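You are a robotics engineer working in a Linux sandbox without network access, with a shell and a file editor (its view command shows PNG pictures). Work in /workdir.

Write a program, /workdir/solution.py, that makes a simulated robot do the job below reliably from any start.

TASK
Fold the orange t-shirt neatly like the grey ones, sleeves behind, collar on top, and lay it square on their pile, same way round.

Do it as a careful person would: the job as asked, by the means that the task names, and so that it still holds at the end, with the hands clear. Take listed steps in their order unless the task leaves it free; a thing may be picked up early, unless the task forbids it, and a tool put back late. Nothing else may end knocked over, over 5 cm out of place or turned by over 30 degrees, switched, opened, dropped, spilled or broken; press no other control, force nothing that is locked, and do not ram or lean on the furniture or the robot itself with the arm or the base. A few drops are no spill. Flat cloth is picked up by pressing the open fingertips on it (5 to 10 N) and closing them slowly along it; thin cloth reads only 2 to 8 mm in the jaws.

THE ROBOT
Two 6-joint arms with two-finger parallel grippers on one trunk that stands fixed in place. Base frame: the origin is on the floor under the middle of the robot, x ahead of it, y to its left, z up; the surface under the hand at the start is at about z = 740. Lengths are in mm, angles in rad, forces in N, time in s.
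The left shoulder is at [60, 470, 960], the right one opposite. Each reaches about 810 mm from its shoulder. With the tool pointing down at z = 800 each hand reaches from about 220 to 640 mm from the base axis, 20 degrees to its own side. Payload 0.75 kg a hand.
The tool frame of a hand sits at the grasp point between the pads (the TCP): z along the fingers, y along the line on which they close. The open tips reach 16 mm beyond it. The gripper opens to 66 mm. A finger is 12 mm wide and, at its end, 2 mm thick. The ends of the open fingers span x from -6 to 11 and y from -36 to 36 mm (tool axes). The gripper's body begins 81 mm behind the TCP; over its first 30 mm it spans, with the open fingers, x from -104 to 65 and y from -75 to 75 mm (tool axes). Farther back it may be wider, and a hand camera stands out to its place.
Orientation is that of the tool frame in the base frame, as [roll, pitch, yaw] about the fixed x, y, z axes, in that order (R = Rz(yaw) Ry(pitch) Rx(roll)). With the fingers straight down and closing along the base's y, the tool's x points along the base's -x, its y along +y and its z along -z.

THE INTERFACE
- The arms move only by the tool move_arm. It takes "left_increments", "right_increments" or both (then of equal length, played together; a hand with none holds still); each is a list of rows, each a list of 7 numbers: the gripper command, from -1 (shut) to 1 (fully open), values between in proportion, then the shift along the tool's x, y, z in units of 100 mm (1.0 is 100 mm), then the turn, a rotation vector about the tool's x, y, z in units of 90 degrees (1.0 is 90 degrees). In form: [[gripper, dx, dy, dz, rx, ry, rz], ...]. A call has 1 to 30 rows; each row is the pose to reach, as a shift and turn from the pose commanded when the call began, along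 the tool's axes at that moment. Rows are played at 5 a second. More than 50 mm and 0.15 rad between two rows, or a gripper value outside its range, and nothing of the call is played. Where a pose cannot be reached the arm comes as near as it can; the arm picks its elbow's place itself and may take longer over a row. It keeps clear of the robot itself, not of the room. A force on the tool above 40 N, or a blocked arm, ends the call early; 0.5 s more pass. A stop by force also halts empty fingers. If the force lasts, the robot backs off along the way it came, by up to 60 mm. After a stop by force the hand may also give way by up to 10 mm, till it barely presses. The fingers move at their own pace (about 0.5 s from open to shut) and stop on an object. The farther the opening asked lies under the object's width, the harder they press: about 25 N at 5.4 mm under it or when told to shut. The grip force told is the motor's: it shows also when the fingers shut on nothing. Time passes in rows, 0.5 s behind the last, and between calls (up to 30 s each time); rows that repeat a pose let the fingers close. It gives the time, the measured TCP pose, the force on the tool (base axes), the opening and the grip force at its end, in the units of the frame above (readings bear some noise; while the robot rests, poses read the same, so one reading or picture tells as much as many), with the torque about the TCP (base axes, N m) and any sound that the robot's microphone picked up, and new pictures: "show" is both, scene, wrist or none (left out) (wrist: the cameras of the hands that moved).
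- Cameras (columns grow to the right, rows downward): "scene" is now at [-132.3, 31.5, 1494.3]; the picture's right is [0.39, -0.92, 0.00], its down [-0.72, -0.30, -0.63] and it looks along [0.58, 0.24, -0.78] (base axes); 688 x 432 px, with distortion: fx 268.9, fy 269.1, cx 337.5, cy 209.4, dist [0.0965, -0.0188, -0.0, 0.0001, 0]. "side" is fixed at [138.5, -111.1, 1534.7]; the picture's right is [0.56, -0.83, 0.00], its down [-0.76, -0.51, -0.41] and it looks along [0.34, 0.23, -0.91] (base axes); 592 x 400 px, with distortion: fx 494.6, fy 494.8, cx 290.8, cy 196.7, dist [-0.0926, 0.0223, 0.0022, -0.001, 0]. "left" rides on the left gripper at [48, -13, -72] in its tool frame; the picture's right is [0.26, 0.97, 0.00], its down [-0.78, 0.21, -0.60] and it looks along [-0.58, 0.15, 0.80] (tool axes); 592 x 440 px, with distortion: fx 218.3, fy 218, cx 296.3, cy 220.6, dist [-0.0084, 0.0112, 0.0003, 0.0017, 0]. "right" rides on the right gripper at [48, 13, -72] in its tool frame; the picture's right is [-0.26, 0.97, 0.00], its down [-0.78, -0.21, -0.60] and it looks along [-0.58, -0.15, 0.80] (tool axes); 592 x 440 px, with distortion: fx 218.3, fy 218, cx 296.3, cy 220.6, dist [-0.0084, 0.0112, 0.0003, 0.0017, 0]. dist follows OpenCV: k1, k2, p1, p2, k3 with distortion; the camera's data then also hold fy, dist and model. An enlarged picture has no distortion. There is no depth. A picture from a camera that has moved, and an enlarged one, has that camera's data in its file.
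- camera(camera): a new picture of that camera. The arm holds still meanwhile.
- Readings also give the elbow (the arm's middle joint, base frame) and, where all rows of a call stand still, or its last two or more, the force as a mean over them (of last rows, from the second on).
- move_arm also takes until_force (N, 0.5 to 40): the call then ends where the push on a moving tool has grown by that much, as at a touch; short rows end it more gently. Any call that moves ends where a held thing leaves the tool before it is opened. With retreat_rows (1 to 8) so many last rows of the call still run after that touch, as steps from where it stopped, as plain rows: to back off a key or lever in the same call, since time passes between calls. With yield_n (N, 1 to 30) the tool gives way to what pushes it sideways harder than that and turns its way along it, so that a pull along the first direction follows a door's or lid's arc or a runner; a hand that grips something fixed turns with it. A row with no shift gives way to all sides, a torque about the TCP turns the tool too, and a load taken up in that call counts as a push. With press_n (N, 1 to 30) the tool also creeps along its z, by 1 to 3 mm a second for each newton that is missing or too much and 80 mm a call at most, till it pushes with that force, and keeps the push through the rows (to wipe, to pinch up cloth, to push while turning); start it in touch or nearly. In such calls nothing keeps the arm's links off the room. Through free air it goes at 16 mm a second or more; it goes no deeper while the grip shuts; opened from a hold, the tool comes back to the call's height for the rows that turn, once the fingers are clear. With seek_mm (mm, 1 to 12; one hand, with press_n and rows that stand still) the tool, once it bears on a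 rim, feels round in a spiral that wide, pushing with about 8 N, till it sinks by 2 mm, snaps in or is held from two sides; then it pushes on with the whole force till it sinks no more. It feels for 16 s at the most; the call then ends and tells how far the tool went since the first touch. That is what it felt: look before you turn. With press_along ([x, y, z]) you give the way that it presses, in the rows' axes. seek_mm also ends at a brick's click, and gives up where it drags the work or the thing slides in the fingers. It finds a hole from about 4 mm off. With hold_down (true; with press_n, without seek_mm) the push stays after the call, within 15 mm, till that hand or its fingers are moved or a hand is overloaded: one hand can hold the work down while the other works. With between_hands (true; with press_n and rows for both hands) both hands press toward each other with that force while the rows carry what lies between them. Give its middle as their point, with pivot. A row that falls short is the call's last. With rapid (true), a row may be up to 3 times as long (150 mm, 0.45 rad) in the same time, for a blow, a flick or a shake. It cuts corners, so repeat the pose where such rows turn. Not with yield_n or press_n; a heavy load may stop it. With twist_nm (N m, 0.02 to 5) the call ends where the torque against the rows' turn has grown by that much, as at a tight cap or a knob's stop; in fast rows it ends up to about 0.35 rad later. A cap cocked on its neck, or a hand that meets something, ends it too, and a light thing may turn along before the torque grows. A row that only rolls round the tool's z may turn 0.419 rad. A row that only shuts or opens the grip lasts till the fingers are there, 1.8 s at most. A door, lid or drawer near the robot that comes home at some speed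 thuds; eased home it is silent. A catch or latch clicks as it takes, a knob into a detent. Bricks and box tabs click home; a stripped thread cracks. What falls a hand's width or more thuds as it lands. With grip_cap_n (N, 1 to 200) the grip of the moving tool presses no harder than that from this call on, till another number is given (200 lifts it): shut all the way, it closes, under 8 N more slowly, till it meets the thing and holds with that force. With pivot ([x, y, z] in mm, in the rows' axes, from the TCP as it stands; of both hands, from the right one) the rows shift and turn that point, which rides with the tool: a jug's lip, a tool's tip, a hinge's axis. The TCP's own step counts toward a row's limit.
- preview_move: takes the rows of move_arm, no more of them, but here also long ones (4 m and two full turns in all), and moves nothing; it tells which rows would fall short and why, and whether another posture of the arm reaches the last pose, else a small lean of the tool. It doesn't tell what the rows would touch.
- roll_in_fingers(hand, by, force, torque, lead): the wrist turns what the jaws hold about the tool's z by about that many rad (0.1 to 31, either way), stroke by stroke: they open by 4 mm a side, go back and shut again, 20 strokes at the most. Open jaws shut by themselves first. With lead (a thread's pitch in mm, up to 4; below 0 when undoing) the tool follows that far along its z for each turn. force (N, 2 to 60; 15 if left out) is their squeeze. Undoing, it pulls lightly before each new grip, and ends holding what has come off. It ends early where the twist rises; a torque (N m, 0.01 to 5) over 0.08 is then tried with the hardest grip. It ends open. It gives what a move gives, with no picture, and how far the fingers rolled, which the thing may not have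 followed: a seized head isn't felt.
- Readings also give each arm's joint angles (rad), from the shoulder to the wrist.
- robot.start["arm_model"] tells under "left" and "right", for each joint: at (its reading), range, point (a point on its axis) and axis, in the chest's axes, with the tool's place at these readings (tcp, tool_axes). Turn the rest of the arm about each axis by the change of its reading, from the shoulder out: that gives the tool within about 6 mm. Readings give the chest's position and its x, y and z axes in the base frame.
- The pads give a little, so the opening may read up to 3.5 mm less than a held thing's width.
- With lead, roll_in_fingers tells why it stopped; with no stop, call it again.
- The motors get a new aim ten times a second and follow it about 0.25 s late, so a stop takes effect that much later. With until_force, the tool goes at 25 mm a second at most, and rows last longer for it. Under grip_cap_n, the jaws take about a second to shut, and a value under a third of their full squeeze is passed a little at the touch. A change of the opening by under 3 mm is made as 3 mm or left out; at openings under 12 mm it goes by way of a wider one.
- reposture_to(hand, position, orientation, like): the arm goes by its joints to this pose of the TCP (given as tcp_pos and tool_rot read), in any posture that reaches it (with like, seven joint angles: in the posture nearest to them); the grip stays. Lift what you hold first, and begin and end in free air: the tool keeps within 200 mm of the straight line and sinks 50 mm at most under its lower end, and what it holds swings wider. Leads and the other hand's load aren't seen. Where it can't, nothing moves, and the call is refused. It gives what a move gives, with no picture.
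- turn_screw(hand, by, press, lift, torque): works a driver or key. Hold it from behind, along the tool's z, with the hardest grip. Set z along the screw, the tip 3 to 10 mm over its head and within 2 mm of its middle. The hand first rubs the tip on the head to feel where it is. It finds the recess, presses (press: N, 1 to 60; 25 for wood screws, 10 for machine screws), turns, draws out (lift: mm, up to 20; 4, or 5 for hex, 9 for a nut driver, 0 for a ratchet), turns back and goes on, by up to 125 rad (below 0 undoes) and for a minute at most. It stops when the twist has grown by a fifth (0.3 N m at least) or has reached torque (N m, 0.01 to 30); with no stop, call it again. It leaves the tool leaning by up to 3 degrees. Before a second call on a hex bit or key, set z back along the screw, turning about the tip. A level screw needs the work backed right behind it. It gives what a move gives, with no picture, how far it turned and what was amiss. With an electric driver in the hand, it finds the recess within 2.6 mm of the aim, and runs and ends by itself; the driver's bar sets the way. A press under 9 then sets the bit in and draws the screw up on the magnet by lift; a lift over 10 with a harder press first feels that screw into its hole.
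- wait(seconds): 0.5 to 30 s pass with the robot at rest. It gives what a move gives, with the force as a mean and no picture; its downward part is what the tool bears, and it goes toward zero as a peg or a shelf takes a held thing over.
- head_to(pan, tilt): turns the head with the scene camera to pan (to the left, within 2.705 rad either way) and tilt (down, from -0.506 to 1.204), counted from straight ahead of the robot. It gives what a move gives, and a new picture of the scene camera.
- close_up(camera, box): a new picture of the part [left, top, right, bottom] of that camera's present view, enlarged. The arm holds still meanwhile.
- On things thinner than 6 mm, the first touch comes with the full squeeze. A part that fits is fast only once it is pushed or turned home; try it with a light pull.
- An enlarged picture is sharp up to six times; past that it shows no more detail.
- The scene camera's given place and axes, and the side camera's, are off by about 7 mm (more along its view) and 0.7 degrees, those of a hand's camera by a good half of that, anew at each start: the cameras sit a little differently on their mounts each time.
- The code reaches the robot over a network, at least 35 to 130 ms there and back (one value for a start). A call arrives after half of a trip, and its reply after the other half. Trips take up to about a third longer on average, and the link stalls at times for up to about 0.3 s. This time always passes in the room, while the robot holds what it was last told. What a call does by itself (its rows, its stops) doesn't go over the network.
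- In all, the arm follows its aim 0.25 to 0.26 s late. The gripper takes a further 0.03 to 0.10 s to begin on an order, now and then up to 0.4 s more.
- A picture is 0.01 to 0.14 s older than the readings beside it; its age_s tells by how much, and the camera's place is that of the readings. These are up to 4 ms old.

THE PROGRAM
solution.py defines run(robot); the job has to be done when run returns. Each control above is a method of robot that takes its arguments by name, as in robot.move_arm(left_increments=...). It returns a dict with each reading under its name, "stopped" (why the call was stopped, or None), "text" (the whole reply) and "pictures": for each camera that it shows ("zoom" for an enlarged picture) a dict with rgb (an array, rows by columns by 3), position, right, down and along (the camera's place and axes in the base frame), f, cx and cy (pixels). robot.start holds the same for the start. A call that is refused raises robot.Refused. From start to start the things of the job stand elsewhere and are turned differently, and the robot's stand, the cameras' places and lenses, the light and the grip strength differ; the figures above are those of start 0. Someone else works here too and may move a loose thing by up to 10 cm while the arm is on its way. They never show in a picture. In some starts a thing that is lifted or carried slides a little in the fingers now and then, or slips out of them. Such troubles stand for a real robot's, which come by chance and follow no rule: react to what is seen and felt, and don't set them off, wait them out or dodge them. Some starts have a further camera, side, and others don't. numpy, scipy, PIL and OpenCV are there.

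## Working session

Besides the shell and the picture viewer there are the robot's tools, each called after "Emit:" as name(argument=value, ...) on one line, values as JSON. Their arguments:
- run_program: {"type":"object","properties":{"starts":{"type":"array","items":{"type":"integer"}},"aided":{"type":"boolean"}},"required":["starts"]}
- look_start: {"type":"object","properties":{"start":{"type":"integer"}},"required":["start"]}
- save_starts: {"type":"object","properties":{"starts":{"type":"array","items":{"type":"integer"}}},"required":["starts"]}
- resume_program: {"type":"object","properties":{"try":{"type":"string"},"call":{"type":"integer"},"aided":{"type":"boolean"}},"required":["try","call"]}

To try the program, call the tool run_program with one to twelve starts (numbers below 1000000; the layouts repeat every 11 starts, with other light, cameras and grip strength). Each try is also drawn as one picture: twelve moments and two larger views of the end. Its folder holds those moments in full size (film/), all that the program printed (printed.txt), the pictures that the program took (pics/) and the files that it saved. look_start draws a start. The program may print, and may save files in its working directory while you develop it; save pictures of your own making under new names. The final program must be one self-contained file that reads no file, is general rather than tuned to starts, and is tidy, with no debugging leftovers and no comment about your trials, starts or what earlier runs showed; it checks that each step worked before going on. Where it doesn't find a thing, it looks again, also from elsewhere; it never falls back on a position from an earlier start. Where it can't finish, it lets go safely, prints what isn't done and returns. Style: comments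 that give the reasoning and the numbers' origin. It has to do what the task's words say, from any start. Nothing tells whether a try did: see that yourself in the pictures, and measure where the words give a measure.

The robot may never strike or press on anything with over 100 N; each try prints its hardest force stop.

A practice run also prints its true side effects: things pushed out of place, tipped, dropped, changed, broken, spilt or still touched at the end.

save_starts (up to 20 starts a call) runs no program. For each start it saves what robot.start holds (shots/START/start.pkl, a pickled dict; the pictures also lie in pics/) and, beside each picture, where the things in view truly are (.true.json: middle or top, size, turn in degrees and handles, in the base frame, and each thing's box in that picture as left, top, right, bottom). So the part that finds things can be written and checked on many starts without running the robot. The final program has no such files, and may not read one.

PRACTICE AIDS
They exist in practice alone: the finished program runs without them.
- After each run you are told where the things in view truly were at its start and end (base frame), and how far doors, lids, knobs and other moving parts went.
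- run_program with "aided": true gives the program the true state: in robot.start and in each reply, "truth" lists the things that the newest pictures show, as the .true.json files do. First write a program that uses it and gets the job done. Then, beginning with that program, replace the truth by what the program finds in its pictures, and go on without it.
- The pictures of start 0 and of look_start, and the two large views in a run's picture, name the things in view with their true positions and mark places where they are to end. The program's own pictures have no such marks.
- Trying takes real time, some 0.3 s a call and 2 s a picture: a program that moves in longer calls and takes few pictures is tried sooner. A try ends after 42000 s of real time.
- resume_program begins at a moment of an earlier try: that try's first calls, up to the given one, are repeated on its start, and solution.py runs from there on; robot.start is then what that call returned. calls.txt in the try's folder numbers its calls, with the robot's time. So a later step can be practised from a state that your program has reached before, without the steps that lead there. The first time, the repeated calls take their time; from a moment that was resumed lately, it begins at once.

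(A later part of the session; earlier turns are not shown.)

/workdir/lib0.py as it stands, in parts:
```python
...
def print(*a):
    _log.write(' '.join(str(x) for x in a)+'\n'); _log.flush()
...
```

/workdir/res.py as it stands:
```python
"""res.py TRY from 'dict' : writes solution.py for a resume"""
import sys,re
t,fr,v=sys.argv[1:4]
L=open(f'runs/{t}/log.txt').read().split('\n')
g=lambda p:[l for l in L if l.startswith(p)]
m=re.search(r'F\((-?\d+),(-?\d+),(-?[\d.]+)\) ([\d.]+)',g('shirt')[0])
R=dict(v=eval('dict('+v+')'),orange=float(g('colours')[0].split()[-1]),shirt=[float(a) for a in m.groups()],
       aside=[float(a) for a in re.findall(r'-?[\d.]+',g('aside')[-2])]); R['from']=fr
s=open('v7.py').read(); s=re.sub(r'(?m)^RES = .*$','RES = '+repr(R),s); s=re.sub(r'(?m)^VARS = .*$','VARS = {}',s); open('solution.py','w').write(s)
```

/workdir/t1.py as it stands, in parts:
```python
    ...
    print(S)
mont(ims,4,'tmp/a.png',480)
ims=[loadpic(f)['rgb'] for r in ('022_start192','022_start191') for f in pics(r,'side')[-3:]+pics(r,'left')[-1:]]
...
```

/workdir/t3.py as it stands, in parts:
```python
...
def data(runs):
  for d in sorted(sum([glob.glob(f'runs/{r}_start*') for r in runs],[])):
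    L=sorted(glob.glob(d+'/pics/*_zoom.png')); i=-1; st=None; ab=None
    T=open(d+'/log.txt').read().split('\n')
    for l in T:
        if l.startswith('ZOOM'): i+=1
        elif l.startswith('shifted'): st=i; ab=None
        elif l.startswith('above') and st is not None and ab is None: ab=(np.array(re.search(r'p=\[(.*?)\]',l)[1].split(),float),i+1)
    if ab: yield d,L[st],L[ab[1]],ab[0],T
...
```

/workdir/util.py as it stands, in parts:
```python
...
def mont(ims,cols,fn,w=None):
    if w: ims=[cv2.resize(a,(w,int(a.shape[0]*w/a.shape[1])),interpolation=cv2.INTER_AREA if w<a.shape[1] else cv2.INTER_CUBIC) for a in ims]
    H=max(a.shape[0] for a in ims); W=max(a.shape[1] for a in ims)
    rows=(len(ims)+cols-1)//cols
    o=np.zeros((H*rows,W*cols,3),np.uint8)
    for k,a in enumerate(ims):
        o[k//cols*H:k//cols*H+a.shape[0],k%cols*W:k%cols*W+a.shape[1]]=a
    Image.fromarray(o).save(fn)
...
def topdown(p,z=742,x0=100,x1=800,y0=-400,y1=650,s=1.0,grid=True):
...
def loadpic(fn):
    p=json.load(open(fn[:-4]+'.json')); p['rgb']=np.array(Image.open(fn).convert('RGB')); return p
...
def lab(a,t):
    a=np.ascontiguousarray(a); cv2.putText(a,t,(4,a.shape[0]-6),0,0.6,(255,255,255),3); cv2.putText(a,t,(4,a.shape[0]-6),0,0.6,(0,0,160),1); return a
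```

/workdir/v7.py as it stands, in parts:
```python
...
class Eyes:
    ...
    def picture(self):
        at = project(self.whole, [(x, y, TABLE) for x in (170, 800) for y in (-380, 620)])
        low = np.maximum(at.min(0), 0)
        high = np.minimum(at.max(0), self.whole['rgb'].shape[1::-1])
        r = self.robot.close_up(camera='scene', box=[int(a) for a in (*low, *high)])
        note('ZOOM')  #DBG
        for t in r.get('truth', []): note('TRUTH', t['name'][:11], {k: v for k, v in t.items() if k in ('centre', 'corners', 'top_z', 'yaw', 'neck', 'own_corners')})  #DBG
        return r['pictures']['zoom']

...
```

```bash
cd /workdir; python3 res.py 022_start192 draw 'hY=58,prof=[(0.22,56),(0.36,38),(0.5,28),(0.9,22),(1,18)]'
```

```text
(no output)
```

Emit:
resume_program(try="022_start192", call=89, aided=true)

```text
start 192: the program ran to its end; ended at 183 s after 16 calls; force stops 0; side effects: none; picture: runs/025_start192/film.png
truly, at the start (base frame, mm): orange t-shirt middle [428.0, 31.0, 742.0], its own corners (two of the hem, then the upper outer ends) [[187.0, -121.0, 742.0], [208.0, 211.0, 742.0], [558.0, 275.0, 743.0], [527.0, -228.0, 743.0]], the middle of its top edge [631.0, 18.0, 742.0], 100% lying open; folded grey t-shirt middle [336.0, 409.0, 771.0], turned -91.0 degrees; folded grey t-shirt middle [346.0, 410.0, 750.0], turned -94.0 degrees
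truly, at the end (base frame, mm): orange t-shirt middle [327.0, 403.0, 794.0], its own corners (two of the hem, then the upper outer ends) [[415.0, 427.0, 790.0], [427.0, 367.0, 788.0], [349.0, 429.0, 787.0], [345.0, 374.0, 795.0]], the middle of its top edge [430.0, 409.0, 789.0], 27% lying open; folded grey t-shirt middle [334.0, 409.0, 771.0], turned -91.0 degrees; folded grey t-shirt middle [346.0, 410.0, 750.0], turned -94.0 degrees
```

```bash
cd /workdir; python3 res.py 022_start192 draw 'hY=55,ovY=-26,zY=14,wig=[(14,0,0)],swY=34'
```

```text
(no output)
```

Emit:
resume_program(try="022_start192", call=89, aided=true)

```text
start 192: the program ran to its end; ended at 189 s after 17 calls; force stops 0; side effects: none; picture: runs/026_start192/film.png
truly, at the start (base frame, mm): orange t-shirt middle [428.0, 31.0, 742.0], its own corners (two of the hem, then the upper outer ends) [[187.0, -121.0, 742.0], [208.0, 211.0, 742.0], [558.0, 275.0, 743.0], [527.0, -228.0, 743.0]], the middle of its top edge [631.0, 18.0, 742.0], 100% lying open; folded grey t-shirt middle [336.0, 409.0, 771.0], turned -91.0 degrees; folded grey t-shirt middle [346.0, 410.0, 750.0], turned -94.0 degrees
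truly, at the end (base frame, mm): orange t-shirt middle [322.0, 406.0, 794.0], its own corners (two of the hem, then the upper outer ends) [[410.0, 433.0, 790.0], [423.0, 371.0, 788.0], [344.0, 432.0, 787.0], [341.0, 377.0, 794.0]], the middle of its top edge [426.0, 416.0, 789.0], 27% lying open; folded grey t-shirt middle [336.0, 409.0, 771.0], turned -91.0 degrees; folded grey t-shirt middle [346.0, 410.0, 750.0], turned -94.0 degrees
```

```bash
cd /workdir; cat > rv.py <<'E'
"""rv.py runs... : last zoom of each, cropped round the pile, with true corners"""
import sys,re
from util import *
ims=[]
for r in sys.argv[1:]:
  for d in sorted(glob.glob(f'runs/{r}*')):
    L=open(d+'/log.txt').read()
    T=[[eval(l[l.index('{'):]) for l in b.split('\n') if l.startswith('TRUTH')] for b in L.split('ZOOM')]
    G=[t for b in T for t in b if 'own_corners' not in t]; o=[t for b in T for t in b if 'own_corners' in t][-1]
    g=max(G[-2:],key=lambda t:t['centre'][2]); g0=max(G[:2],key=lambda t:t['centre'][2])
    a=np.radians(g['yaw']+90); R=np.array([[np.cos(a),np.sin(a)],[-np.sin(a),np.cos(a)]])
    loc=lambda p:((np.array(p)[...,:2]-g['centre'][:2])@R.T).round().astype(int)
    c=loc(o['corners']); c=c[np.lexsort((c[:,1]>0,c[:,0]>0))]
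    v=[l for l in L.split('\n')[:2] if l.startswith('{') and len(l)>2]
    print(d[5:],c.tolist(),'neck',loc(o['neck']).tolist(),'top',round(o['top_z']-782),'pile moved',round(np.linalg.norm(np.array(g['centre'])-g0['centre'])),''.join(v)[:110])
    p=loadpic(sorted(glob.glob(d+'/pics/*_zoom.png'))[-1]); x,y=g['centre'][:2]
    a=topdown(p,z=800,x0=x-140,x1=x+150,y0=y-140,y1=y+135,s=1.6,grid=False)
    ims.append(lab(np.clip(a.astype(float)*215/np.percentile(a,97),0,255).astype(np.uint8),d[5:]))
mont(ims,4,'tmp/a.png')
E
python3 rv.py 022_start192 024 025 026
```

```text
022_start192 [[-105, -93], [-108, 80], [98, -100], [96, 87]] neck [96, 5] top 36 pile moved 0 {'tF': 12, 'swF': 38, 'ovF': 14}
024_start192 [[-103, -94], [-109, 80], [100, -97], [95, 89]] neck [95, 7] top 36 pile moved 0 {'hY': 55}
025_start192 [[-103, -94], [-105, 82], [100, -101], [101, 84]] neck [96, 2] top 37 pile moved 2 {'hY': 58, 'prof': [(0.22, 56), (0.36, 38), (0.5, 28), (0.9, 22), (1, 18)]}
026_start192 [[-108, -94], [-114, 80], [96, -96], [90, 90]] neck [90, 9] top 36 pile moved 0 {'hY': 55, 'ovY': -26, 'zY': 14, 'wig': [(14, 0, 0)], 'swY': 34}
```

View /workdir/tmp/a.png

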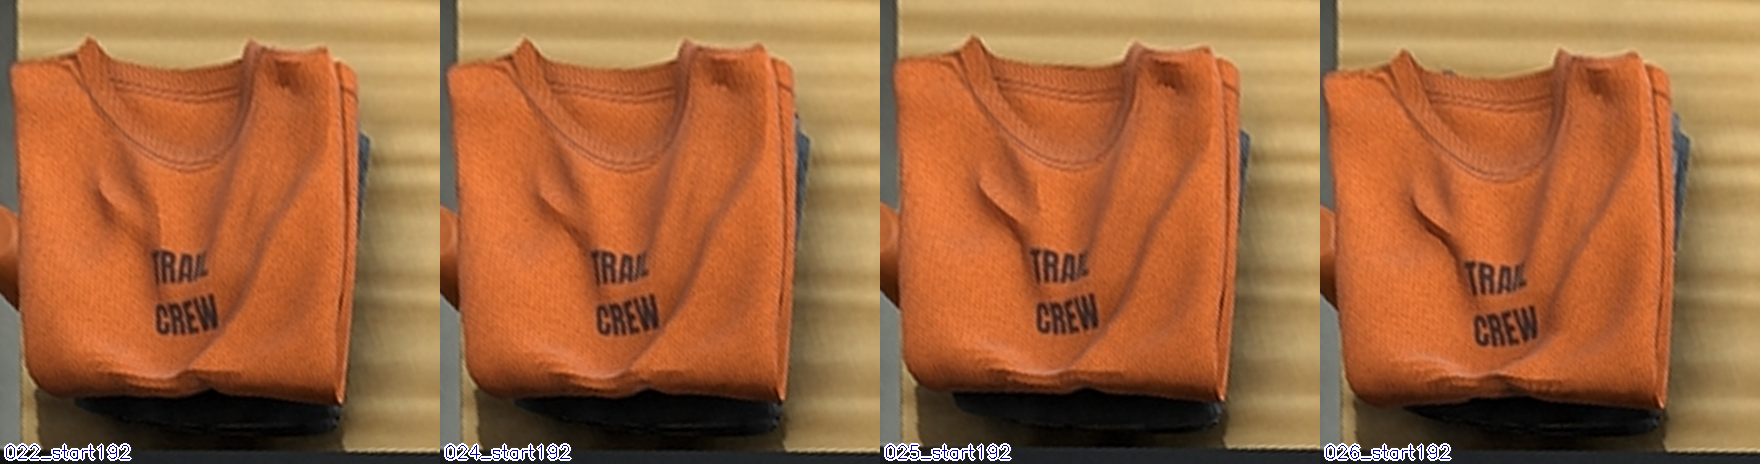

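```bash
cd /workdir; python3 res.py 022_start192 draw 'hY=56,dY=52,ovY=-15,swY=36'
```

```text
(no output)
```

Emit:
resume_program(try="022_start192", call=89, aided=true)

```text
start 192: the program ran to its end; ended at 182 s after 14 calls; force stops 0; side effects: none; picture: runs/027_start192/film.png
truly, at the start (base frame, mm): orange t-shirt middle [428.0, 31.0, 742.0], its own corners (two of the hem, then the upper outer ends) [[187.0, -121.0, 742.0], [208.0, 211.0, 742.0], [558.0, 275.0, 743.0], [527.0, -228.0, 743.0]], the middle of its top edge [631.0, 18.0, 742.0], 100% lying open; folded grey t-shirt middle [336.0, 409.0, 771.0], turned -91.0 degrees; folded grey t-shirt middle [346.0, 410.0, 750.0], turned -94.0 degrees
truly, at the end (base frame, mm): orange t-shirt middle [328.0, 407.0, 795.0], its own corners (two of the hem, then the upper outer ends) [[414.0, 431.0, 790.0], [425.0, 380.0, 791.0], [346.0, 434.0, 786.0], [342.0, 378.0, 793.0]], the middle of its top edge [429.0, 416.0, 790.0], 27% lying open; folded grey t-shirt middle [336.0, 409.0, 771.0], turned -91.0 degrees; folded grey t-shirt middle [346.0, 410.0, 750.0], turned -94.0 degrees
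```

```bash
cd /workdir; python3 res.py 022_start192 draw 'hY=56,dY=27,ovY=-19,swY=20'
```

```text
(no output)
```

Emit:
resume_program(try="022_start192", call=89, aided=true)

```text
start 192: the program ran to its end; ended at 184 s after 17 calls; force stops 0; side effects: none; picture: runs/028_start192/film.png
truly, at the start (base frame, mm): orange t-shirt middle [428.0, 31.0, 742.0], its own corners (two of the hem, then the upper outer ends) [[187.0, -121.0, 742.0], [208.0, 211.0, 742.0], [558.0, 275.0, 743.0], [527.0, -228.0, 743.0]], the middle of its top edge [631.0, 18.0, 742.0], 100% lying open; folded grey t-shirt middle [336.0, 409.0, 771.0], turned -91.0 degrees; folded grey t-shirt middle [346.0, 410.0, 750.0], turned -94.0 degrees
truly, at the end (base frame, mm): orange t-shirt middle [327.0, 407.0, 793.0], its own corners (two of the hem, then the upper outer ends) [[414.0, 435.0, 790.0], [426.0, 374.0, 790.0], [348.0, 434.0, 786.0], [345.0, 379.0, 794.0]], the middle of its top edge [430.0, 417.0, 789.0], 27% lying open; folded grey t-shirt middle [336.0, 409.0, 771.0], turned -91.0 degrees; folded grey t-shirt middle [346.0, 410.0, 750.0], turned -94.0 degrees
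```

```bash
cd /workdir; python3 res.py 022_start192 draw 'hY=56,strokes=[((-20,3,5,24),(-20,3,5,66))]'
```

```text
(no output)
```

Emit:
resume_program(try="022_start192", call=89, aided=true)

```text
start 192: the program ran to its end; ended at 189 s after 19 calls; force stops 0; side effects: none; picture: runs/029_start192/film.png
truly, at the start (base frame, mm): orange t-shirt middle [428.0, 31.0, 742.0], its own corners (two of the hem, then the upper outer ends) [[187.0, -121.0, 742.0], [208.0, 211.0, 742.0], [558.0, 275.0, 743.0], [527.0, -228.0, 743.0]], the middle of its top edge [631.0, 18.0, 742.0], 100% lying open; folded grey t-shirt middle [336.0, 409.0, 771.0], turned -91.0 degrees; folded grey t-shirt middle [346.0, 410.0, 750.0], turned -94.0 degrees
truly, at the end (base frame, mm): orange t-shirt middle [328.0, 404.0, 793.0], its own corners (two of the hem, then the upper outer ends) [[416.0, 432.0, 790.0], [428.0, 369.0, 789.0], [350.0, 431.0, 786.0], [347.0, 375.0, 791.0]], the middle of its top edge [432.0, 414.0, 789.0], 27% lying open; folded grey t-shirt middle [336.0, 409.0, 771.0], turned -91.0 degrees; folded grey t-shirt middle [346.0, 410.0, 750.0], turned -94.0 degrees
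```

```bash
cd /workdir; python3 rv.py 024 027 028 029; grep '^s[012] ' runs/029*/log.txt
```

```text
024_start192 [[-103, -94], [-109, 80], [100, -97], [95, 89]] neck [95, 7] top 36 pile moved 0 {'hY': 55}
027_start192 [[-96, -91], [-107, 80], [106, -88], [96, 90]] neck [93, 9] top 39 pile moved 0 {'hY': 56, 'dY': 52, 'ovY': -15, 'swY': 36}
028_start192 [[-103, -96], [-109, 83], [101, -93], [95, 91]] neck [94, 10] top 37 pile moved 0 {'hY': 56, 'dY': 27, 'ovY': -19, 'swY': 20}
029_start192 [[-103, -95], [-108, 79], [100, -98], [96, 88]] neck [96, 7] top 37 pile moved 0 {'hY': 56, 'strokes': [((-20, 3, 5, 24), (-20, 3, 5, 66))]}
s0       t=184.0 l p=[316.6 413.2 790. ] e=[ 0.4 -1.4  2. ] tilt=1 F=[-0.2 -0.7  5.6] w=23.2 ff=0.1
s1       t=186.4 l p=[316.7 413.2 790.2] e=[ 0.5 -1.3  2.2] tilt=1 F=[-0.4  0.   2. ] w=65.2 ff=0.0
s2       t=187.6 l p=[311.1 414.2 855.2] e=[-5.2 -0.3 -2.8] tilt=1 F=[ 0.5 -0.5 -3.5] w=66.0 ff=0.2
```

View /workdir/tmp/a.png

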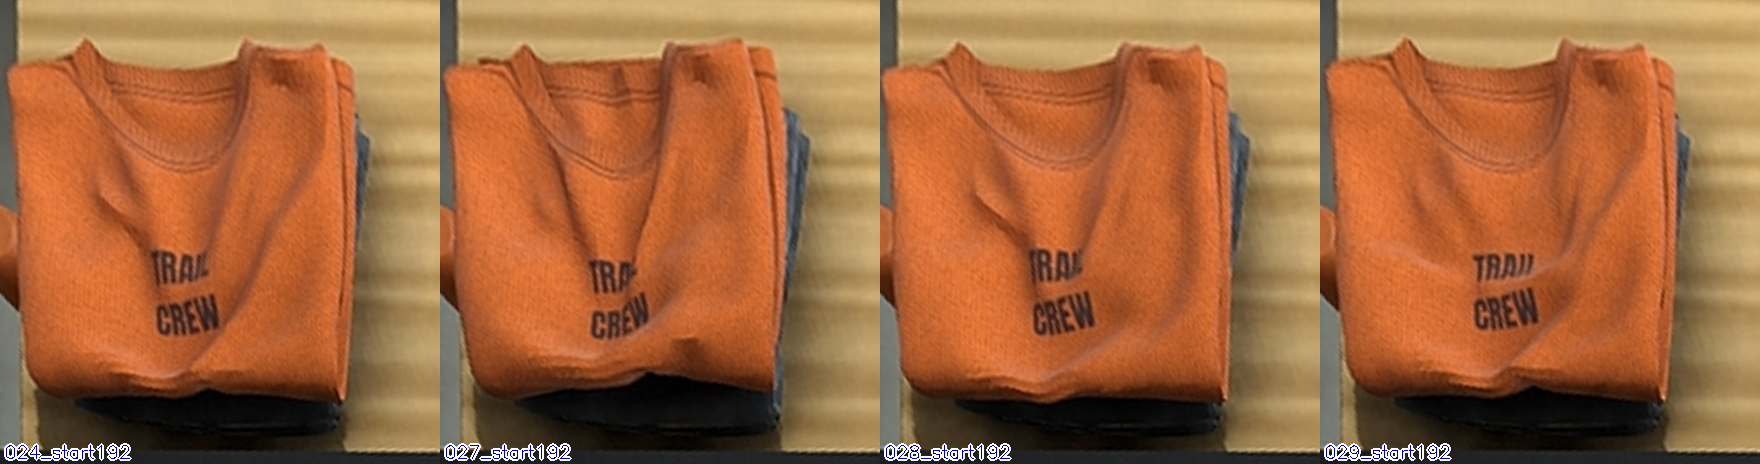

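```bash
cd /workdir; python3 res.py 022_start192 draw 'hY=56,dY=30,swY=22,strokes=[((-62,3,6,14),(-62,3,6,66)),((-20,3,6,24),(-20,3,6,66)),((20,3,6,36),(20,3,6,66))]'
```

```text
(no output)
```

Emit:
resume_program(try="022_start192", call=89, aided=true)

```text
start 192: the program ran to its end; ended at 208 s after 28 calls; force stops 0; side effects: none; picture: runs/030_start192/film.png
truly, at the start (base frame, mm): orange t-shirt middle [428.0, 31.0, 742.0], its own corners (two of the hem, then the upper outer ends) [[187.0, -121.0, 742.0], [208.0, 211.0, 742.0], [558.0, 275.0, 743.0], [527.0, -228.0, 743.0]], the middle of its top edge [631.0, 18.0, 742.0], 100% lying open; folded grey t-shirt middle [336.0, 409.0, 771.0], turned -91.0 degrees; folded grey t-shirt middle [346.0, 410.0, 750.0], turned -94.0 degrees
truly, at the end (base frame, mm): orange t-shirt middle [330.0, 409.0, 793.0], its own corners (two of the hem, then the upper outer ends) [[418.0, 438.0, 790.0], [432.0, 376.0, 789.0], [351.0, 432.0, 786.0], [350.0, 379.0, 791.0]], the middle of its top edge [434.0, 421.0, 789.0], 27% lying open; folded grey t-shirt middle [336.0, 409.0, 771.0], turned -91.0 degrees; folded grey t-shirt middle [346.0, 410.0, 750.0], turned -94.0 degrees
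```

```bash
cd /workdir; python3 res.py 022_start192 draw 'hY=56,dY=30,swY=22,strokes=[((-25,3,6,24),(-25,3,6,66)),((-15,-30,9,20),(-15,-46,9,66)),((-15,36,9,20),(-15,52,9,66))]'
```

```text
(no output)
```

Emit:
resume_program(try="022_start192", call=89, aided=true)

```text
start 192: the program ran to its end; ended at 199 s after 26 calls; force stops 0; side effects: none; picture: runs/031_start192/film.png
truly, at the start (base frame, mm): orange t-shirt middle [428.0, 31.0, 742.0], its own corners (two of the hem, then the upper outer ends) [[187.0, -121.0, 742.0], [208.0, 211.0, 742.0], [558.0, 275.0, 743.0], [527.0, -228.0, 743.0]], the middle of its top edge [631.0, 18.0, 742.0], 100% lying open; folded grey t-shirt middle [336.0, 409.0, 771.0], turned -91.0 degrees; folded grey t-shirt middle [346.0, 410.0, 750.0], turned -94.0 degrees
truly, at the end (base frame, mm): orange t-shirt middle [325.0, 406.0, 793.0], its own corners (two of the hem, then the upper outer ends) [[413.0, 435.0, 790.0], [424.0, 370.0, 789.0], [345.0, 431.0, 787.0], [344.0, 377.0, 792.0]], the middle of its top edge [427.0, 416.0, 789.0], 28% lying open; folded grey t-shirt middle [336.0, 409.0, 771.0], turned -91.0 degrees; folded grey t-shirt middle [346.0, 410.0, 750.0], turned -94.0 degrees
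```

```bash
cd /workdir; python3 rv.py 028 029 030 031; grep '^s[01] ' runs/03[01]*/log.txt
```

```text
028_start192 [[-103, -96], [-109, 83], [101, -93], [95, 91]] neck [94, 10] top 37 pile moved 0 {'hY': 56, 'dY': 27, 'ovY': -19, 'swY': 20}
029_start192 [[-103, -95], [-108, 79], [100, -98], [96, 88]] neck [96, 7] top 37 pile moved 0 {'hY': 56, 'strokes': [((-20, 3, 5, 24), (-20, 3, 5, 66))]}
030_start192 [[-97, -97], [-108, 85], [107, -90], [96, 94]] neck [98, 14] top 36 pile moved 0 {'hY': 56, 'dY': 30, 'swY': 22, 'strokes': [((-62, 3, 6, 14), (-62, 3, 6, 66)), ((-20, 3, 6, 24), (-20, 3, 6, 
031_start192 [[-106, -97], [-110, 83], [98, -96], [93, 89]] neck [91, 9] top 34 pile moved 0 {'hY': 56, 'dY': 30, 'swY': 22, 'strokes': [((-25, 3, 6, 24), (-25, 3, 6, 66)), ((-15, -30, 9, 20), (-15, -46,
runs/030_start192/log.txt:s0       t=187.9 l p=[274.4 416.  792.5] e=[0.2 0.  3.5] tilt=1 F=[-0.2 -0.7  1.4] w=12.4 ff=0.0
runs/030_start192/log.txt:s1       t=195.3 l p=[274.4 416.  791.5] e=[0.1 0.  2.5] tilt=1 F=[-0.2  0.   1.4] w=66.0 ff=0.0
runs/030_start192/log.txt:s0       t=198.3 l p=[316.5 414.7 794.7] e=[0.3 0.2 5.7] tilt=1 F=[0.7 0.2 2.8] w=24.4 ff=0.1
runs/030_start192/log.txt:s1       t=200.3 l p=[315.3 415.1 793.5] e=[-0.9  0.6  4.5] tilt=1 F=[-0.1  0.3  2.2] w=65.6 ff=0.0
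runs/030_start192/log.txt:s0       t=203.2 l p=[357.3 411.7 793.3] e=[ 1.1 -1.5  4.3] tilt=1 F=[ 0.8 -0.2  4. ] w=36.0 ff=0.2
runs/030_start192/log.txt:s1       t=205.2 l p=[357.  411.7 792.5] e=[ 0.7 -1.4  3.5] tilt=1 F=[ 0.  -0.1  2.6] w=66.0 ff=0.1
runs/031_start192/log.txt:s0       t=185.1 l p=[313.3 412.8 793.7] e=[ 2.1 -1.9  4.7] tilt=1 F=[ 0.5 -0.5  3. ] w=23.2 ff=0.0
runs/031_start192/log.txt:s1       t=187.1 l p=[312.8 413.9 792.7] e=[ 1.6 -0.8  3.7] tilt=0 F=[ 0.6 -0.1  2.4] w=65.2 ff=0.1
runs/031_start192/log.txt:s0       t=190.0 l p=[321.3 381.3 795.5] e=[ 1.2 -0.1  3.5] tilt=1 F=[0.2 0.3 3.2] w=20.0 ff=0.1
runs/031_start192/log.txt:s1       t=191.8 l p=[317.6 366.7 792.5] e=[-2.   1.4  0.5] tilt=0 F=[-3.4  1.8  1.5] w=66.0 ff=0.1
runs/031_start192/log.txt:s0       t=194.9 l p=[323.5 446.1 794.7] e=[ 1.1 -1.2  2.7] tilt=0 F=[ 0.8 -0.7  2.4] w=19.6 ff=0.1
runs/031_start192/log.txt:s1       t=196.7 l p=[322.6 459.5 792.9] e=[-0.3 -3.8  0.9] tilt=0 F=[ 1.1 -1.5  0.4] w=66.0 ff=0.1
```

View /workdir/tmp/a.png

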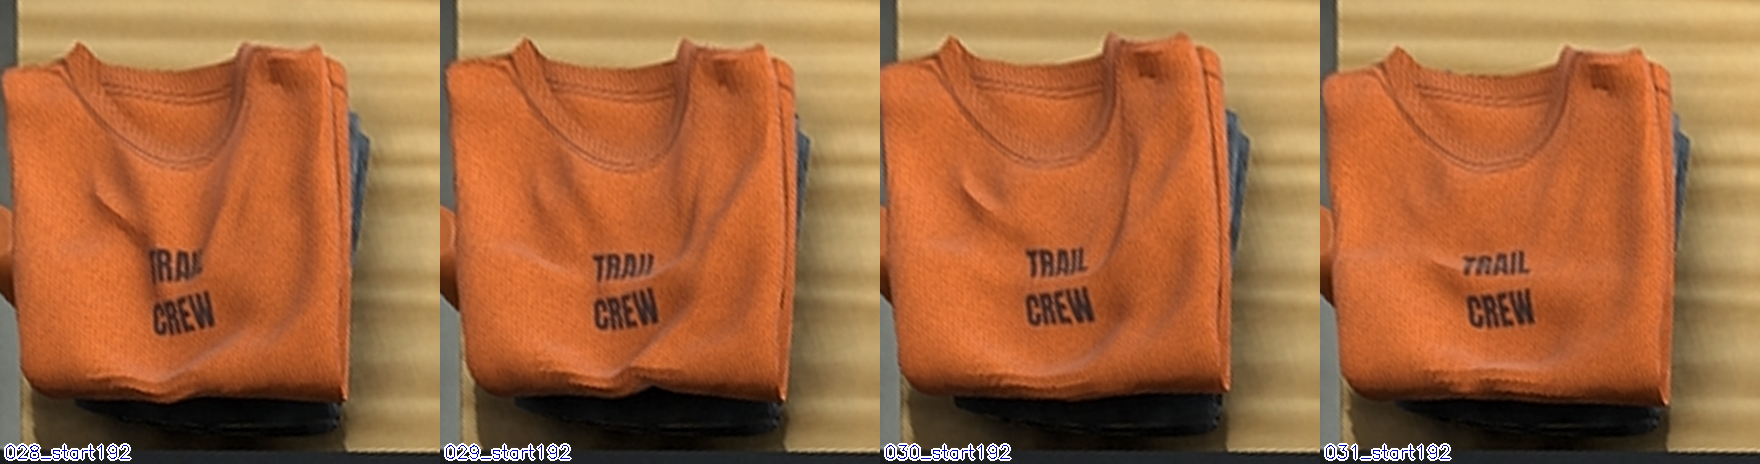

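```bash
cd /workdir; cat lif.py | head -30; for b in 020 021 022; do for d in runs/${b}_start*; do echo -n "${d#runs/} "; grep -E '^axis|^   hem' $d/log.txt | tr '\n' ' ' | cut -c1-150; echo; done; done
```

```text
import sys,os,re
os.chdir('/workdir'); sys.path.insert(0,'/workdir')
from util import *
from m7 import zooms
ims=[]
for s in sys.argv[2].split(','):
    Z=zooms(f'runs/{sys.argv[1]}_start{s}')
    x,y,h=map(float,re.search(r'F\((-?\d+),(-?\d+),(-?[\d.]+)\)',[l for l,f,c in Z if l.startswith('axis')][0]).groups())
    for pat in ('axis','lifted','pulled'):
      for l,f,c in Z:
        if l.startswith(pat):
            a=topdown(loadpic(f),z=747,x0=240,x1=640 if pat!='axis' else 740,y0=y-170+h*3,y1=y+170+h*3,s=0.88 if pat!='axis' else 0.704,grid=False); k=0.88 if pat!='axis' else 0.704; X=640 if pat!='axis' else 740
            P=lambda u,v:(int((y+170+h*3-(y+u*np.sin(np.radians(h))+v*np.cos(np.radians(h))))*k),int((X-(x+u*np.cos(np.radians(h))-v*np.sin(np.radians(h))))*k))
            a=np.ascontiguousarray(a)
            for v in (-90,0,90): cv2.line(a,P(0,v),P(450,v),(0,255,255),1)
            ims.append(lab(a,str(s)+pat)); break
mont(ims,6,'tmp/a.png')
020_start170 axis F(279,-6,-9.0) 177 186    hem 244 5 9 grasp 55 3 

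020_start171 axis F(282,-10,-9.5) 207 190    hem 250 -10 9 grasp 54 -1 

020_start172 axis F(276,26,4.7) 173 190    hem 256 -2 9 grasp 55 1 

020_start173 axis F(283,22,5.6) 189 193    hem 242 4 9 grasp 55 0 

020_start174 axis F(279,-35,-2.3) 188 185    hem 246 0 9 grasp 53 3 

020_start175 axis F(282,21,3.9) 202 187    hem 242 -7 9 grasp 56 -1 

020_start176 axis F(277,1,-13.0) 195 197    hem 243 17 9 grasp 51 2 

020_start177 axis F(281,-18,-8.0) 181 188    hem 244 16 9 grasp 56 3 

020_start178 axis F(278,19,6.6) 191 176    hem 240 2 9 grasp 54 2 

020_start179 axis F(281,-10,-6.9) 189 169    hem 238 -5 9 grasp 55 1 

020_start180 axis F(286,-8,-6.7) 190 173    hem 234 4 9 grasp 53 0 

020_start181 axis F(282,-9,-7.5) 189 199    hem 236 8 9 grasp 55 5 

021_start* 
022_start182 axis F(287,-17,-3.7) 173 166    hem 218 -15 [-101.6   67.9] grasp 54 1 

022_start183 axis F(279,27,1.6) 181 196    hem 249 1 [-97.   98.5] grasp 52 0 

022_start184 axis F(286,29,1.9) 178 182    hem 238 9 [-82.1  98.1] grasp 52 2 

022_start185 axis F(289,-48,3.8) 180 180    hem 222 -22 [-91.8  68.1] grasp 57 3 

022_start186 axis F(283,25,-0.4) 180 186    hem 233 -5 [-98.4  89.5] grasp 54 1 

022_start187 axis F(282,8,-8.7) 194 175    hem 231 -2 [-91.   85.7] grasp 55 3 

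022_start188 axis F(291,-20,-2.6) 183 187    hem 221 -5 [-99.9  88.9] grasp 54 2 

022_start189 axis F(282,36,2.8) 186 180    hem 235 -25 [-120.8   59.3] grasp 54 0 

022_start190 axis F(284,-23,-1.9) 192 174    hem 232 -10 [-100.2   77. ] grasp 54 4 

022_start191 axis F(281,-17,-1.2) 193 183    hem 225 -1 [-91.8  91. ] grasp 55 2 

022_start192 axis F(281,-18,-1.3) 192 187    hem 235 4 [-92.2  97.8] grasp 52 3 

022_start193 axis F(283,-5,-5.5) 187 165    hem 236 -10 [-93.2  72.6] grasp 53 0 
grep: runs/021_start*/log.txt: No such file or directory
```

```bash
cd /workdir; python3 lif.py 020 170,171,172,173,174,176,177,178 2>&1 | tail -3
```

```text
(no output)
```

View /workdir/tmp/a.png

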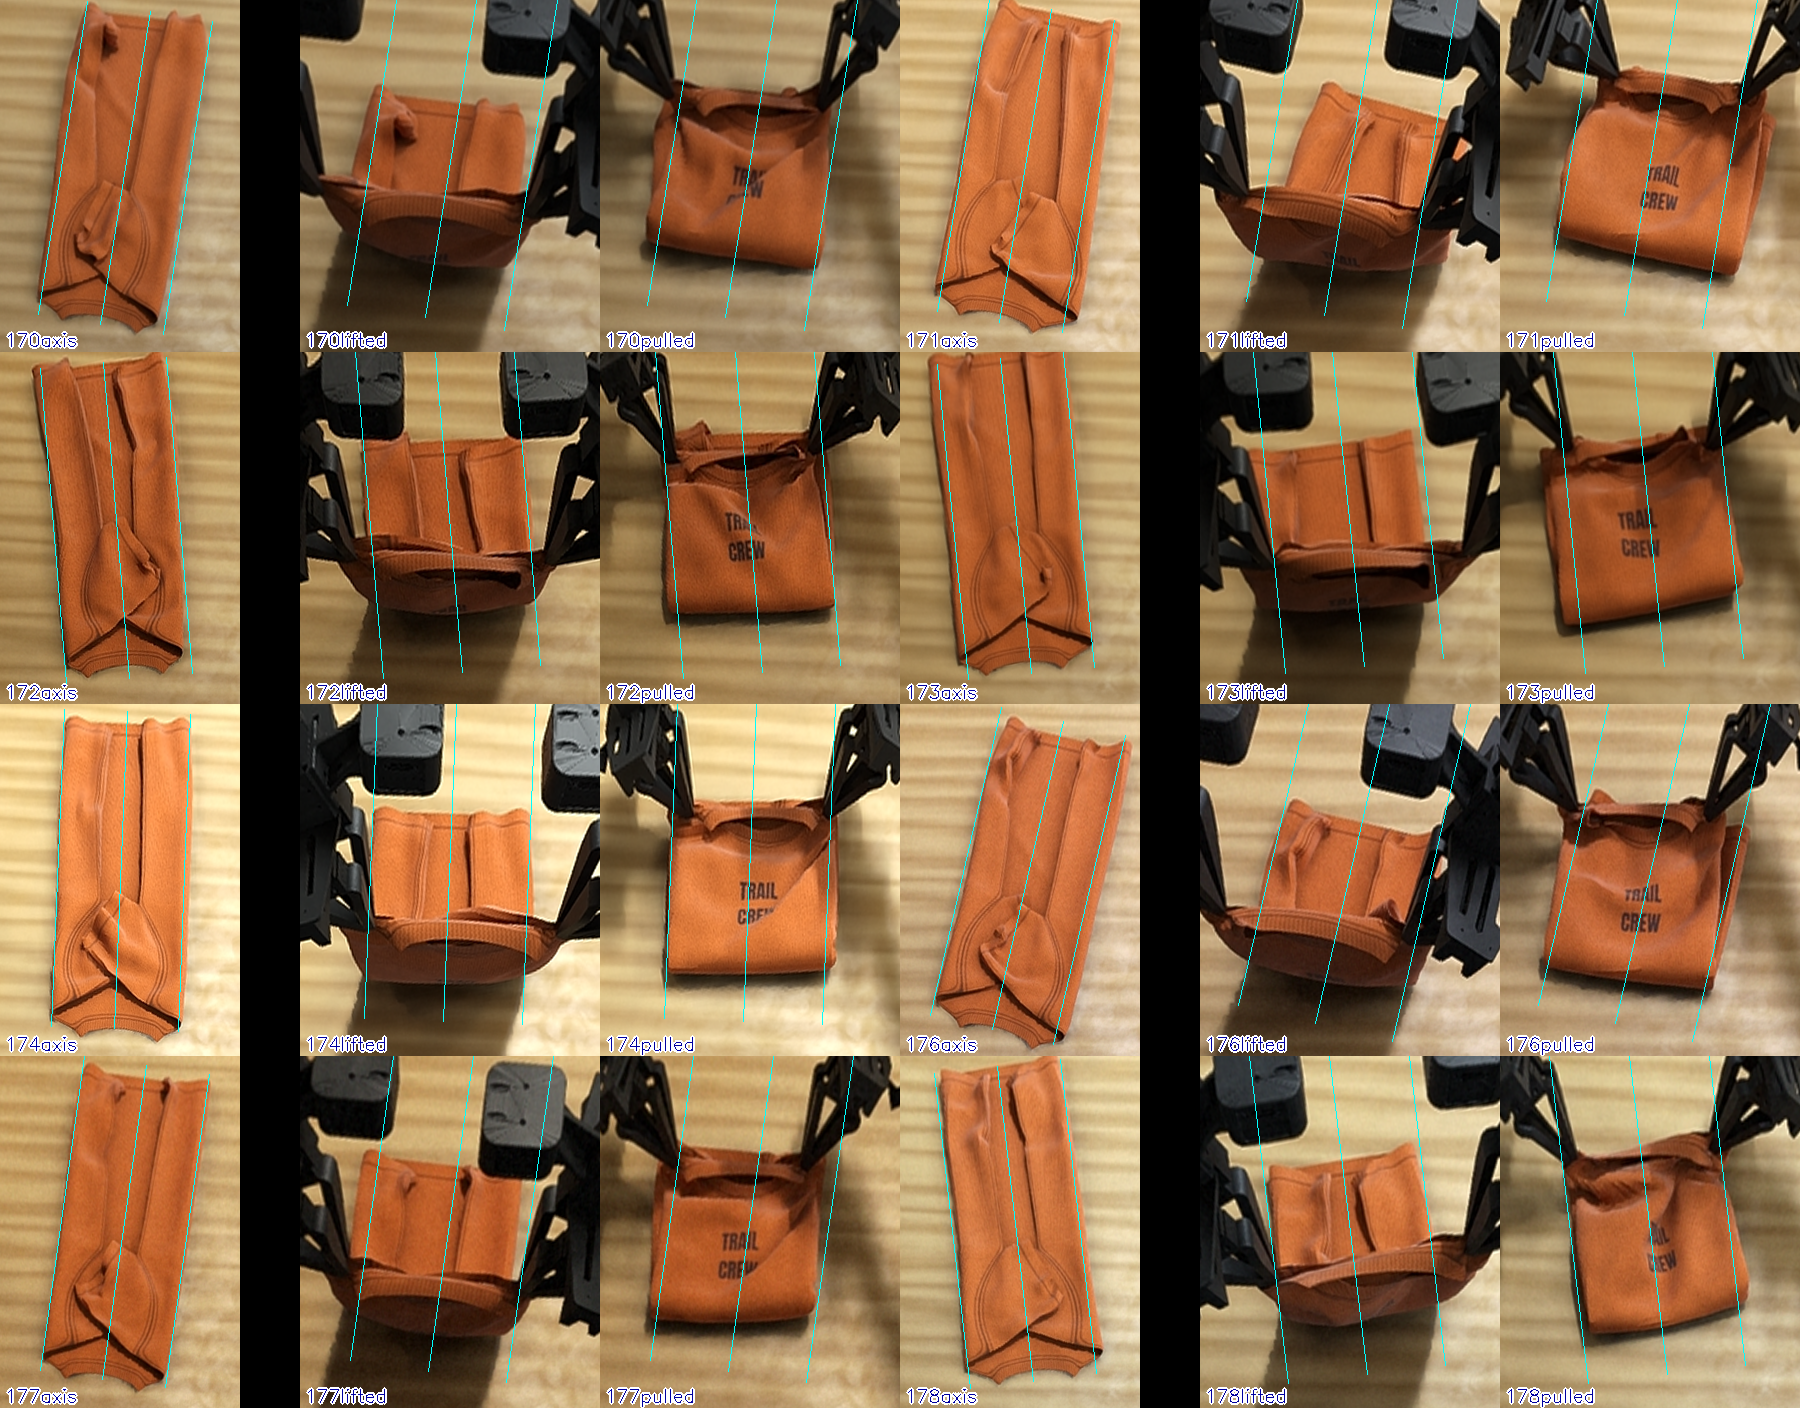

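```bash
cd /workdir; python3 - <<'E'
import glob,re,numpy as np
np.set_printoptions(precision=2,suppress=True,linewidth=200)
out=[];fit0=[];sh=[];pk=[];pl=[];st=[]
for d in sorted(glob.glob('runs/02[02]_start*')+glob.glob('runs/01[789]_start*')):
    try: L=open(d+'/log.txt').read().split('\n')
    except: continue
    s=[l for l in L if l.startswith('shirt')]
    if s: fit0.append(float(s[0].split()[-1]))
    out+= [(round(float(l.split()[2]),2),round(float(l.split()[-1]))) for l in s if ' out ' in l]
    q=[l for l in L if l.startswith('shifted')]
    if q: sh.append([int(a) for a in q[-1].split()[-2:]])
    q=[l for l in L if l.startswith('packet')]
    if q: pk.append([int(a) for a in q[-1].split()[-1].split('x')])
    q=[l for l in L if l.startswith('strip')]
    if q: st+=[[int(a) for a in l.split()[-1].split('x')] for l in q]
    if d.startswith('runs/022'): print(d[-3:],[l for l in L if l.startswith('placed')])
print('fit0',np.percentile(fit0,[0,10,50,100]))
print('out',sorted(o for f,o in out)); print('fit',np.percentile([f for f,o in out],[0,10,50,100]))
for n,a in (('shifted',sh),('packet',pk),('strip',st)): print(n,np.percentile(a,[0,5,50,95,100],axis=0).T)
E
cat fake6.py | head -60
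```

```text
182 ['placed F(382,484,-0.5) 226x188 [-2.6  6.2] -0.8603303270858422']
183 ['placed F(345,376,-3.0) 213x202 [9.7 5.2] -6.383171009144265']
184 ['placed F(349,376,-1.0) 214x194 [3.9 5.8] -4.064185956028618']
185 ['placed F(365,454,-0.5) 221x192 [-0.4 -2.4] -3.142088295405489']
186 ['placed F(336,365,-10.0) 219x202 [ 2.9 -4.1] -11.048415916917348']
187 ['placed F(350,425,9.5) 219x193 [-5.5  9.5] 6.774594713109084']
188 ['placed F(371,461,2.5) 214x194 [6.6 2.5] 0.5344707331979928']
189 ['placed F(352,361,2.0) 226x193 [-4.   4.7] -0.6143994907163299']
190 ['placed F(333,435,6.5) 211x190 [7.2 9.7] 5.404224951080392']
191 ['placed F(369,426,6.5) 214x198 [6.4 2.3] 3.88522464315664']
192 ['placed F(338,413,-1.0) 217x211 [2.  2.6] 0.908147038079721']
193 ['placed F(383,482,-3.0) 219x189 [-0.7  4.2] -3.595747811298026']
fit0 [0.79 0.79 0.84 1.  ]
out [86, 88, 92, 93, 94, 94, 95, 96, 97, 97, 97, 97, 97, 97, 97, 98, 99, 99, 99, 100, 100, 100, 100, 101, 101, 101, 102, 102, 103, 103, 103, 103, 103, 104, 105, 105, 105, 106, 107, 109, 110, 110, 111, 112, 112, 112, 116, 242, 243, 245, 246, 246, 246, 246, 246, 247, 247, 248, 248, 248, 249, 249, 249, 249, 249, 249, 249, 249, 250, 250, 250, 250, 251, 251, 251, 251, 251, 251, 251, 251, 251, 252, 252, 252, 252, 252, 252, 252, 253, 253, 254, 255, 255, 255, 256, 256, 256, 256, 256, 256, 256, 256, 257, 257, 257, 257, 257, 257, 257, 257, 257, 258, 258, 258, 258, 258, 258, 258, 258, 258, 258, 258, 258, 258, 258, 258, 258, 258, 259, 259, 259, 259, 259, 259, 259, 259, 259, 259, 259, 259, 260, 260, 260]
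fit [0.77 0.87 0.99 1.  ]
shifted [[272.  279.6 291.  299.  300. ]
 [-13.  -10.7  -1.    7.   11. ]]
packet [[213.  217.6 225.  245.4 250. ]
 [175.  177.  193.  207.5 213. ]]
strip [[429.   436.   443.   452.   458.  ]
 [169.   173.65 186.   195.   204.  ]]
"""dry run of the motion code: ideal arms, a drawn outline instead of pictures"""
import sys,os,importlib,numpy as np
os.chdir('/workdir/tmp'); sys.path.insert(0,'/workdir')
from fake import Fake
from util import truth,loadpic,pics
M=importlib.import_module(sys.argv[1])
zoom=loadpic(pics('008_start10','zoom')[0])
Fake.close_up=lambda s,**k: dict(s.st,pictures={'zoom':zoom},truth=[])
def rect(F,L,W):
    c=[(-L/2,-W/2),(L/2,-W/2),(L/2,W/2),(-L/2,W/2)]
    return np.array([F(*(np.array(a)+(np.array(b)-a)*t))[:2] for a,b in zip(c,c[1:]+c[:1]) for t in np.arange(0,1,.005)])
def pat(F,lim=999): return np.array([F(u,min(v,lim))[:2] for u,v in M.PATTERN])
S={}
def find(s,pic,h):
    s.raw=s.pic=zoom; s.outline=S['o']; return s.outline
M.Eyes.find=find; M.Eyes.learn_colours=lambda s:None; M.Eyes.offset=lambda s,*a:np.zeros(3); M.Eyes.has_moved=lambda *a:False; M.Eyes.fingertip=lambda s,e:e
def after(name,f,before=None):
    g=getattr(M.Job,name)
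    def h(s,*a):
        g(s,*a); S['o']=f(s,*a)
    setattr(M.Job,name,h)
after('slide',lambda s:pat(s.shirt))
after('fold_side',lambda s,side:np.array([s.shirt(u,side*min(side*v,92))[:2] for u,v in M.PATTERN]) if side==s.first else rect(M.Frame(s.shirt(225,0),s.shirt.heading),448,180))
after('turn_strip',lambda s:rect(M.Frame(s.shirt.origin,s.shirt.heading+4),448,180))
after('fold_over',lambda s:rect(M.Frame((440,-10),3),226,184))
after('shift',lambda s:rect(M.Frame(s.pile(290,4),5),226,184))
after('draw_onto',lambda s:rect(M.Frame(s.pile(3,4),5),226,184))
for i in map(int,sys.argv[2].split(',')):
    T=truth(i); pile=M.Frame(T[1]['centre'],T[1]['yaw']+90); M.fit_pile=lambda p:pile
    S['o']=pat(M.Frame(np.mean(T[0]['own_corners'][:2],0),3))
    out=[]; M.note=lambda *a:out.append(' '.join(map(str,a)))
    r=Fake(i); M.run(r); print(i,round(r.st['t']),[o[:90] for o in out if any(k in o for k in('STEEP','CUT','grasp','GIVEUP','INTERR'))])
    if len(sys.argv)>3: print('\n'.join(o[:100] for o in out if not o.startswith(('ZOOM','aside','park'))))
```

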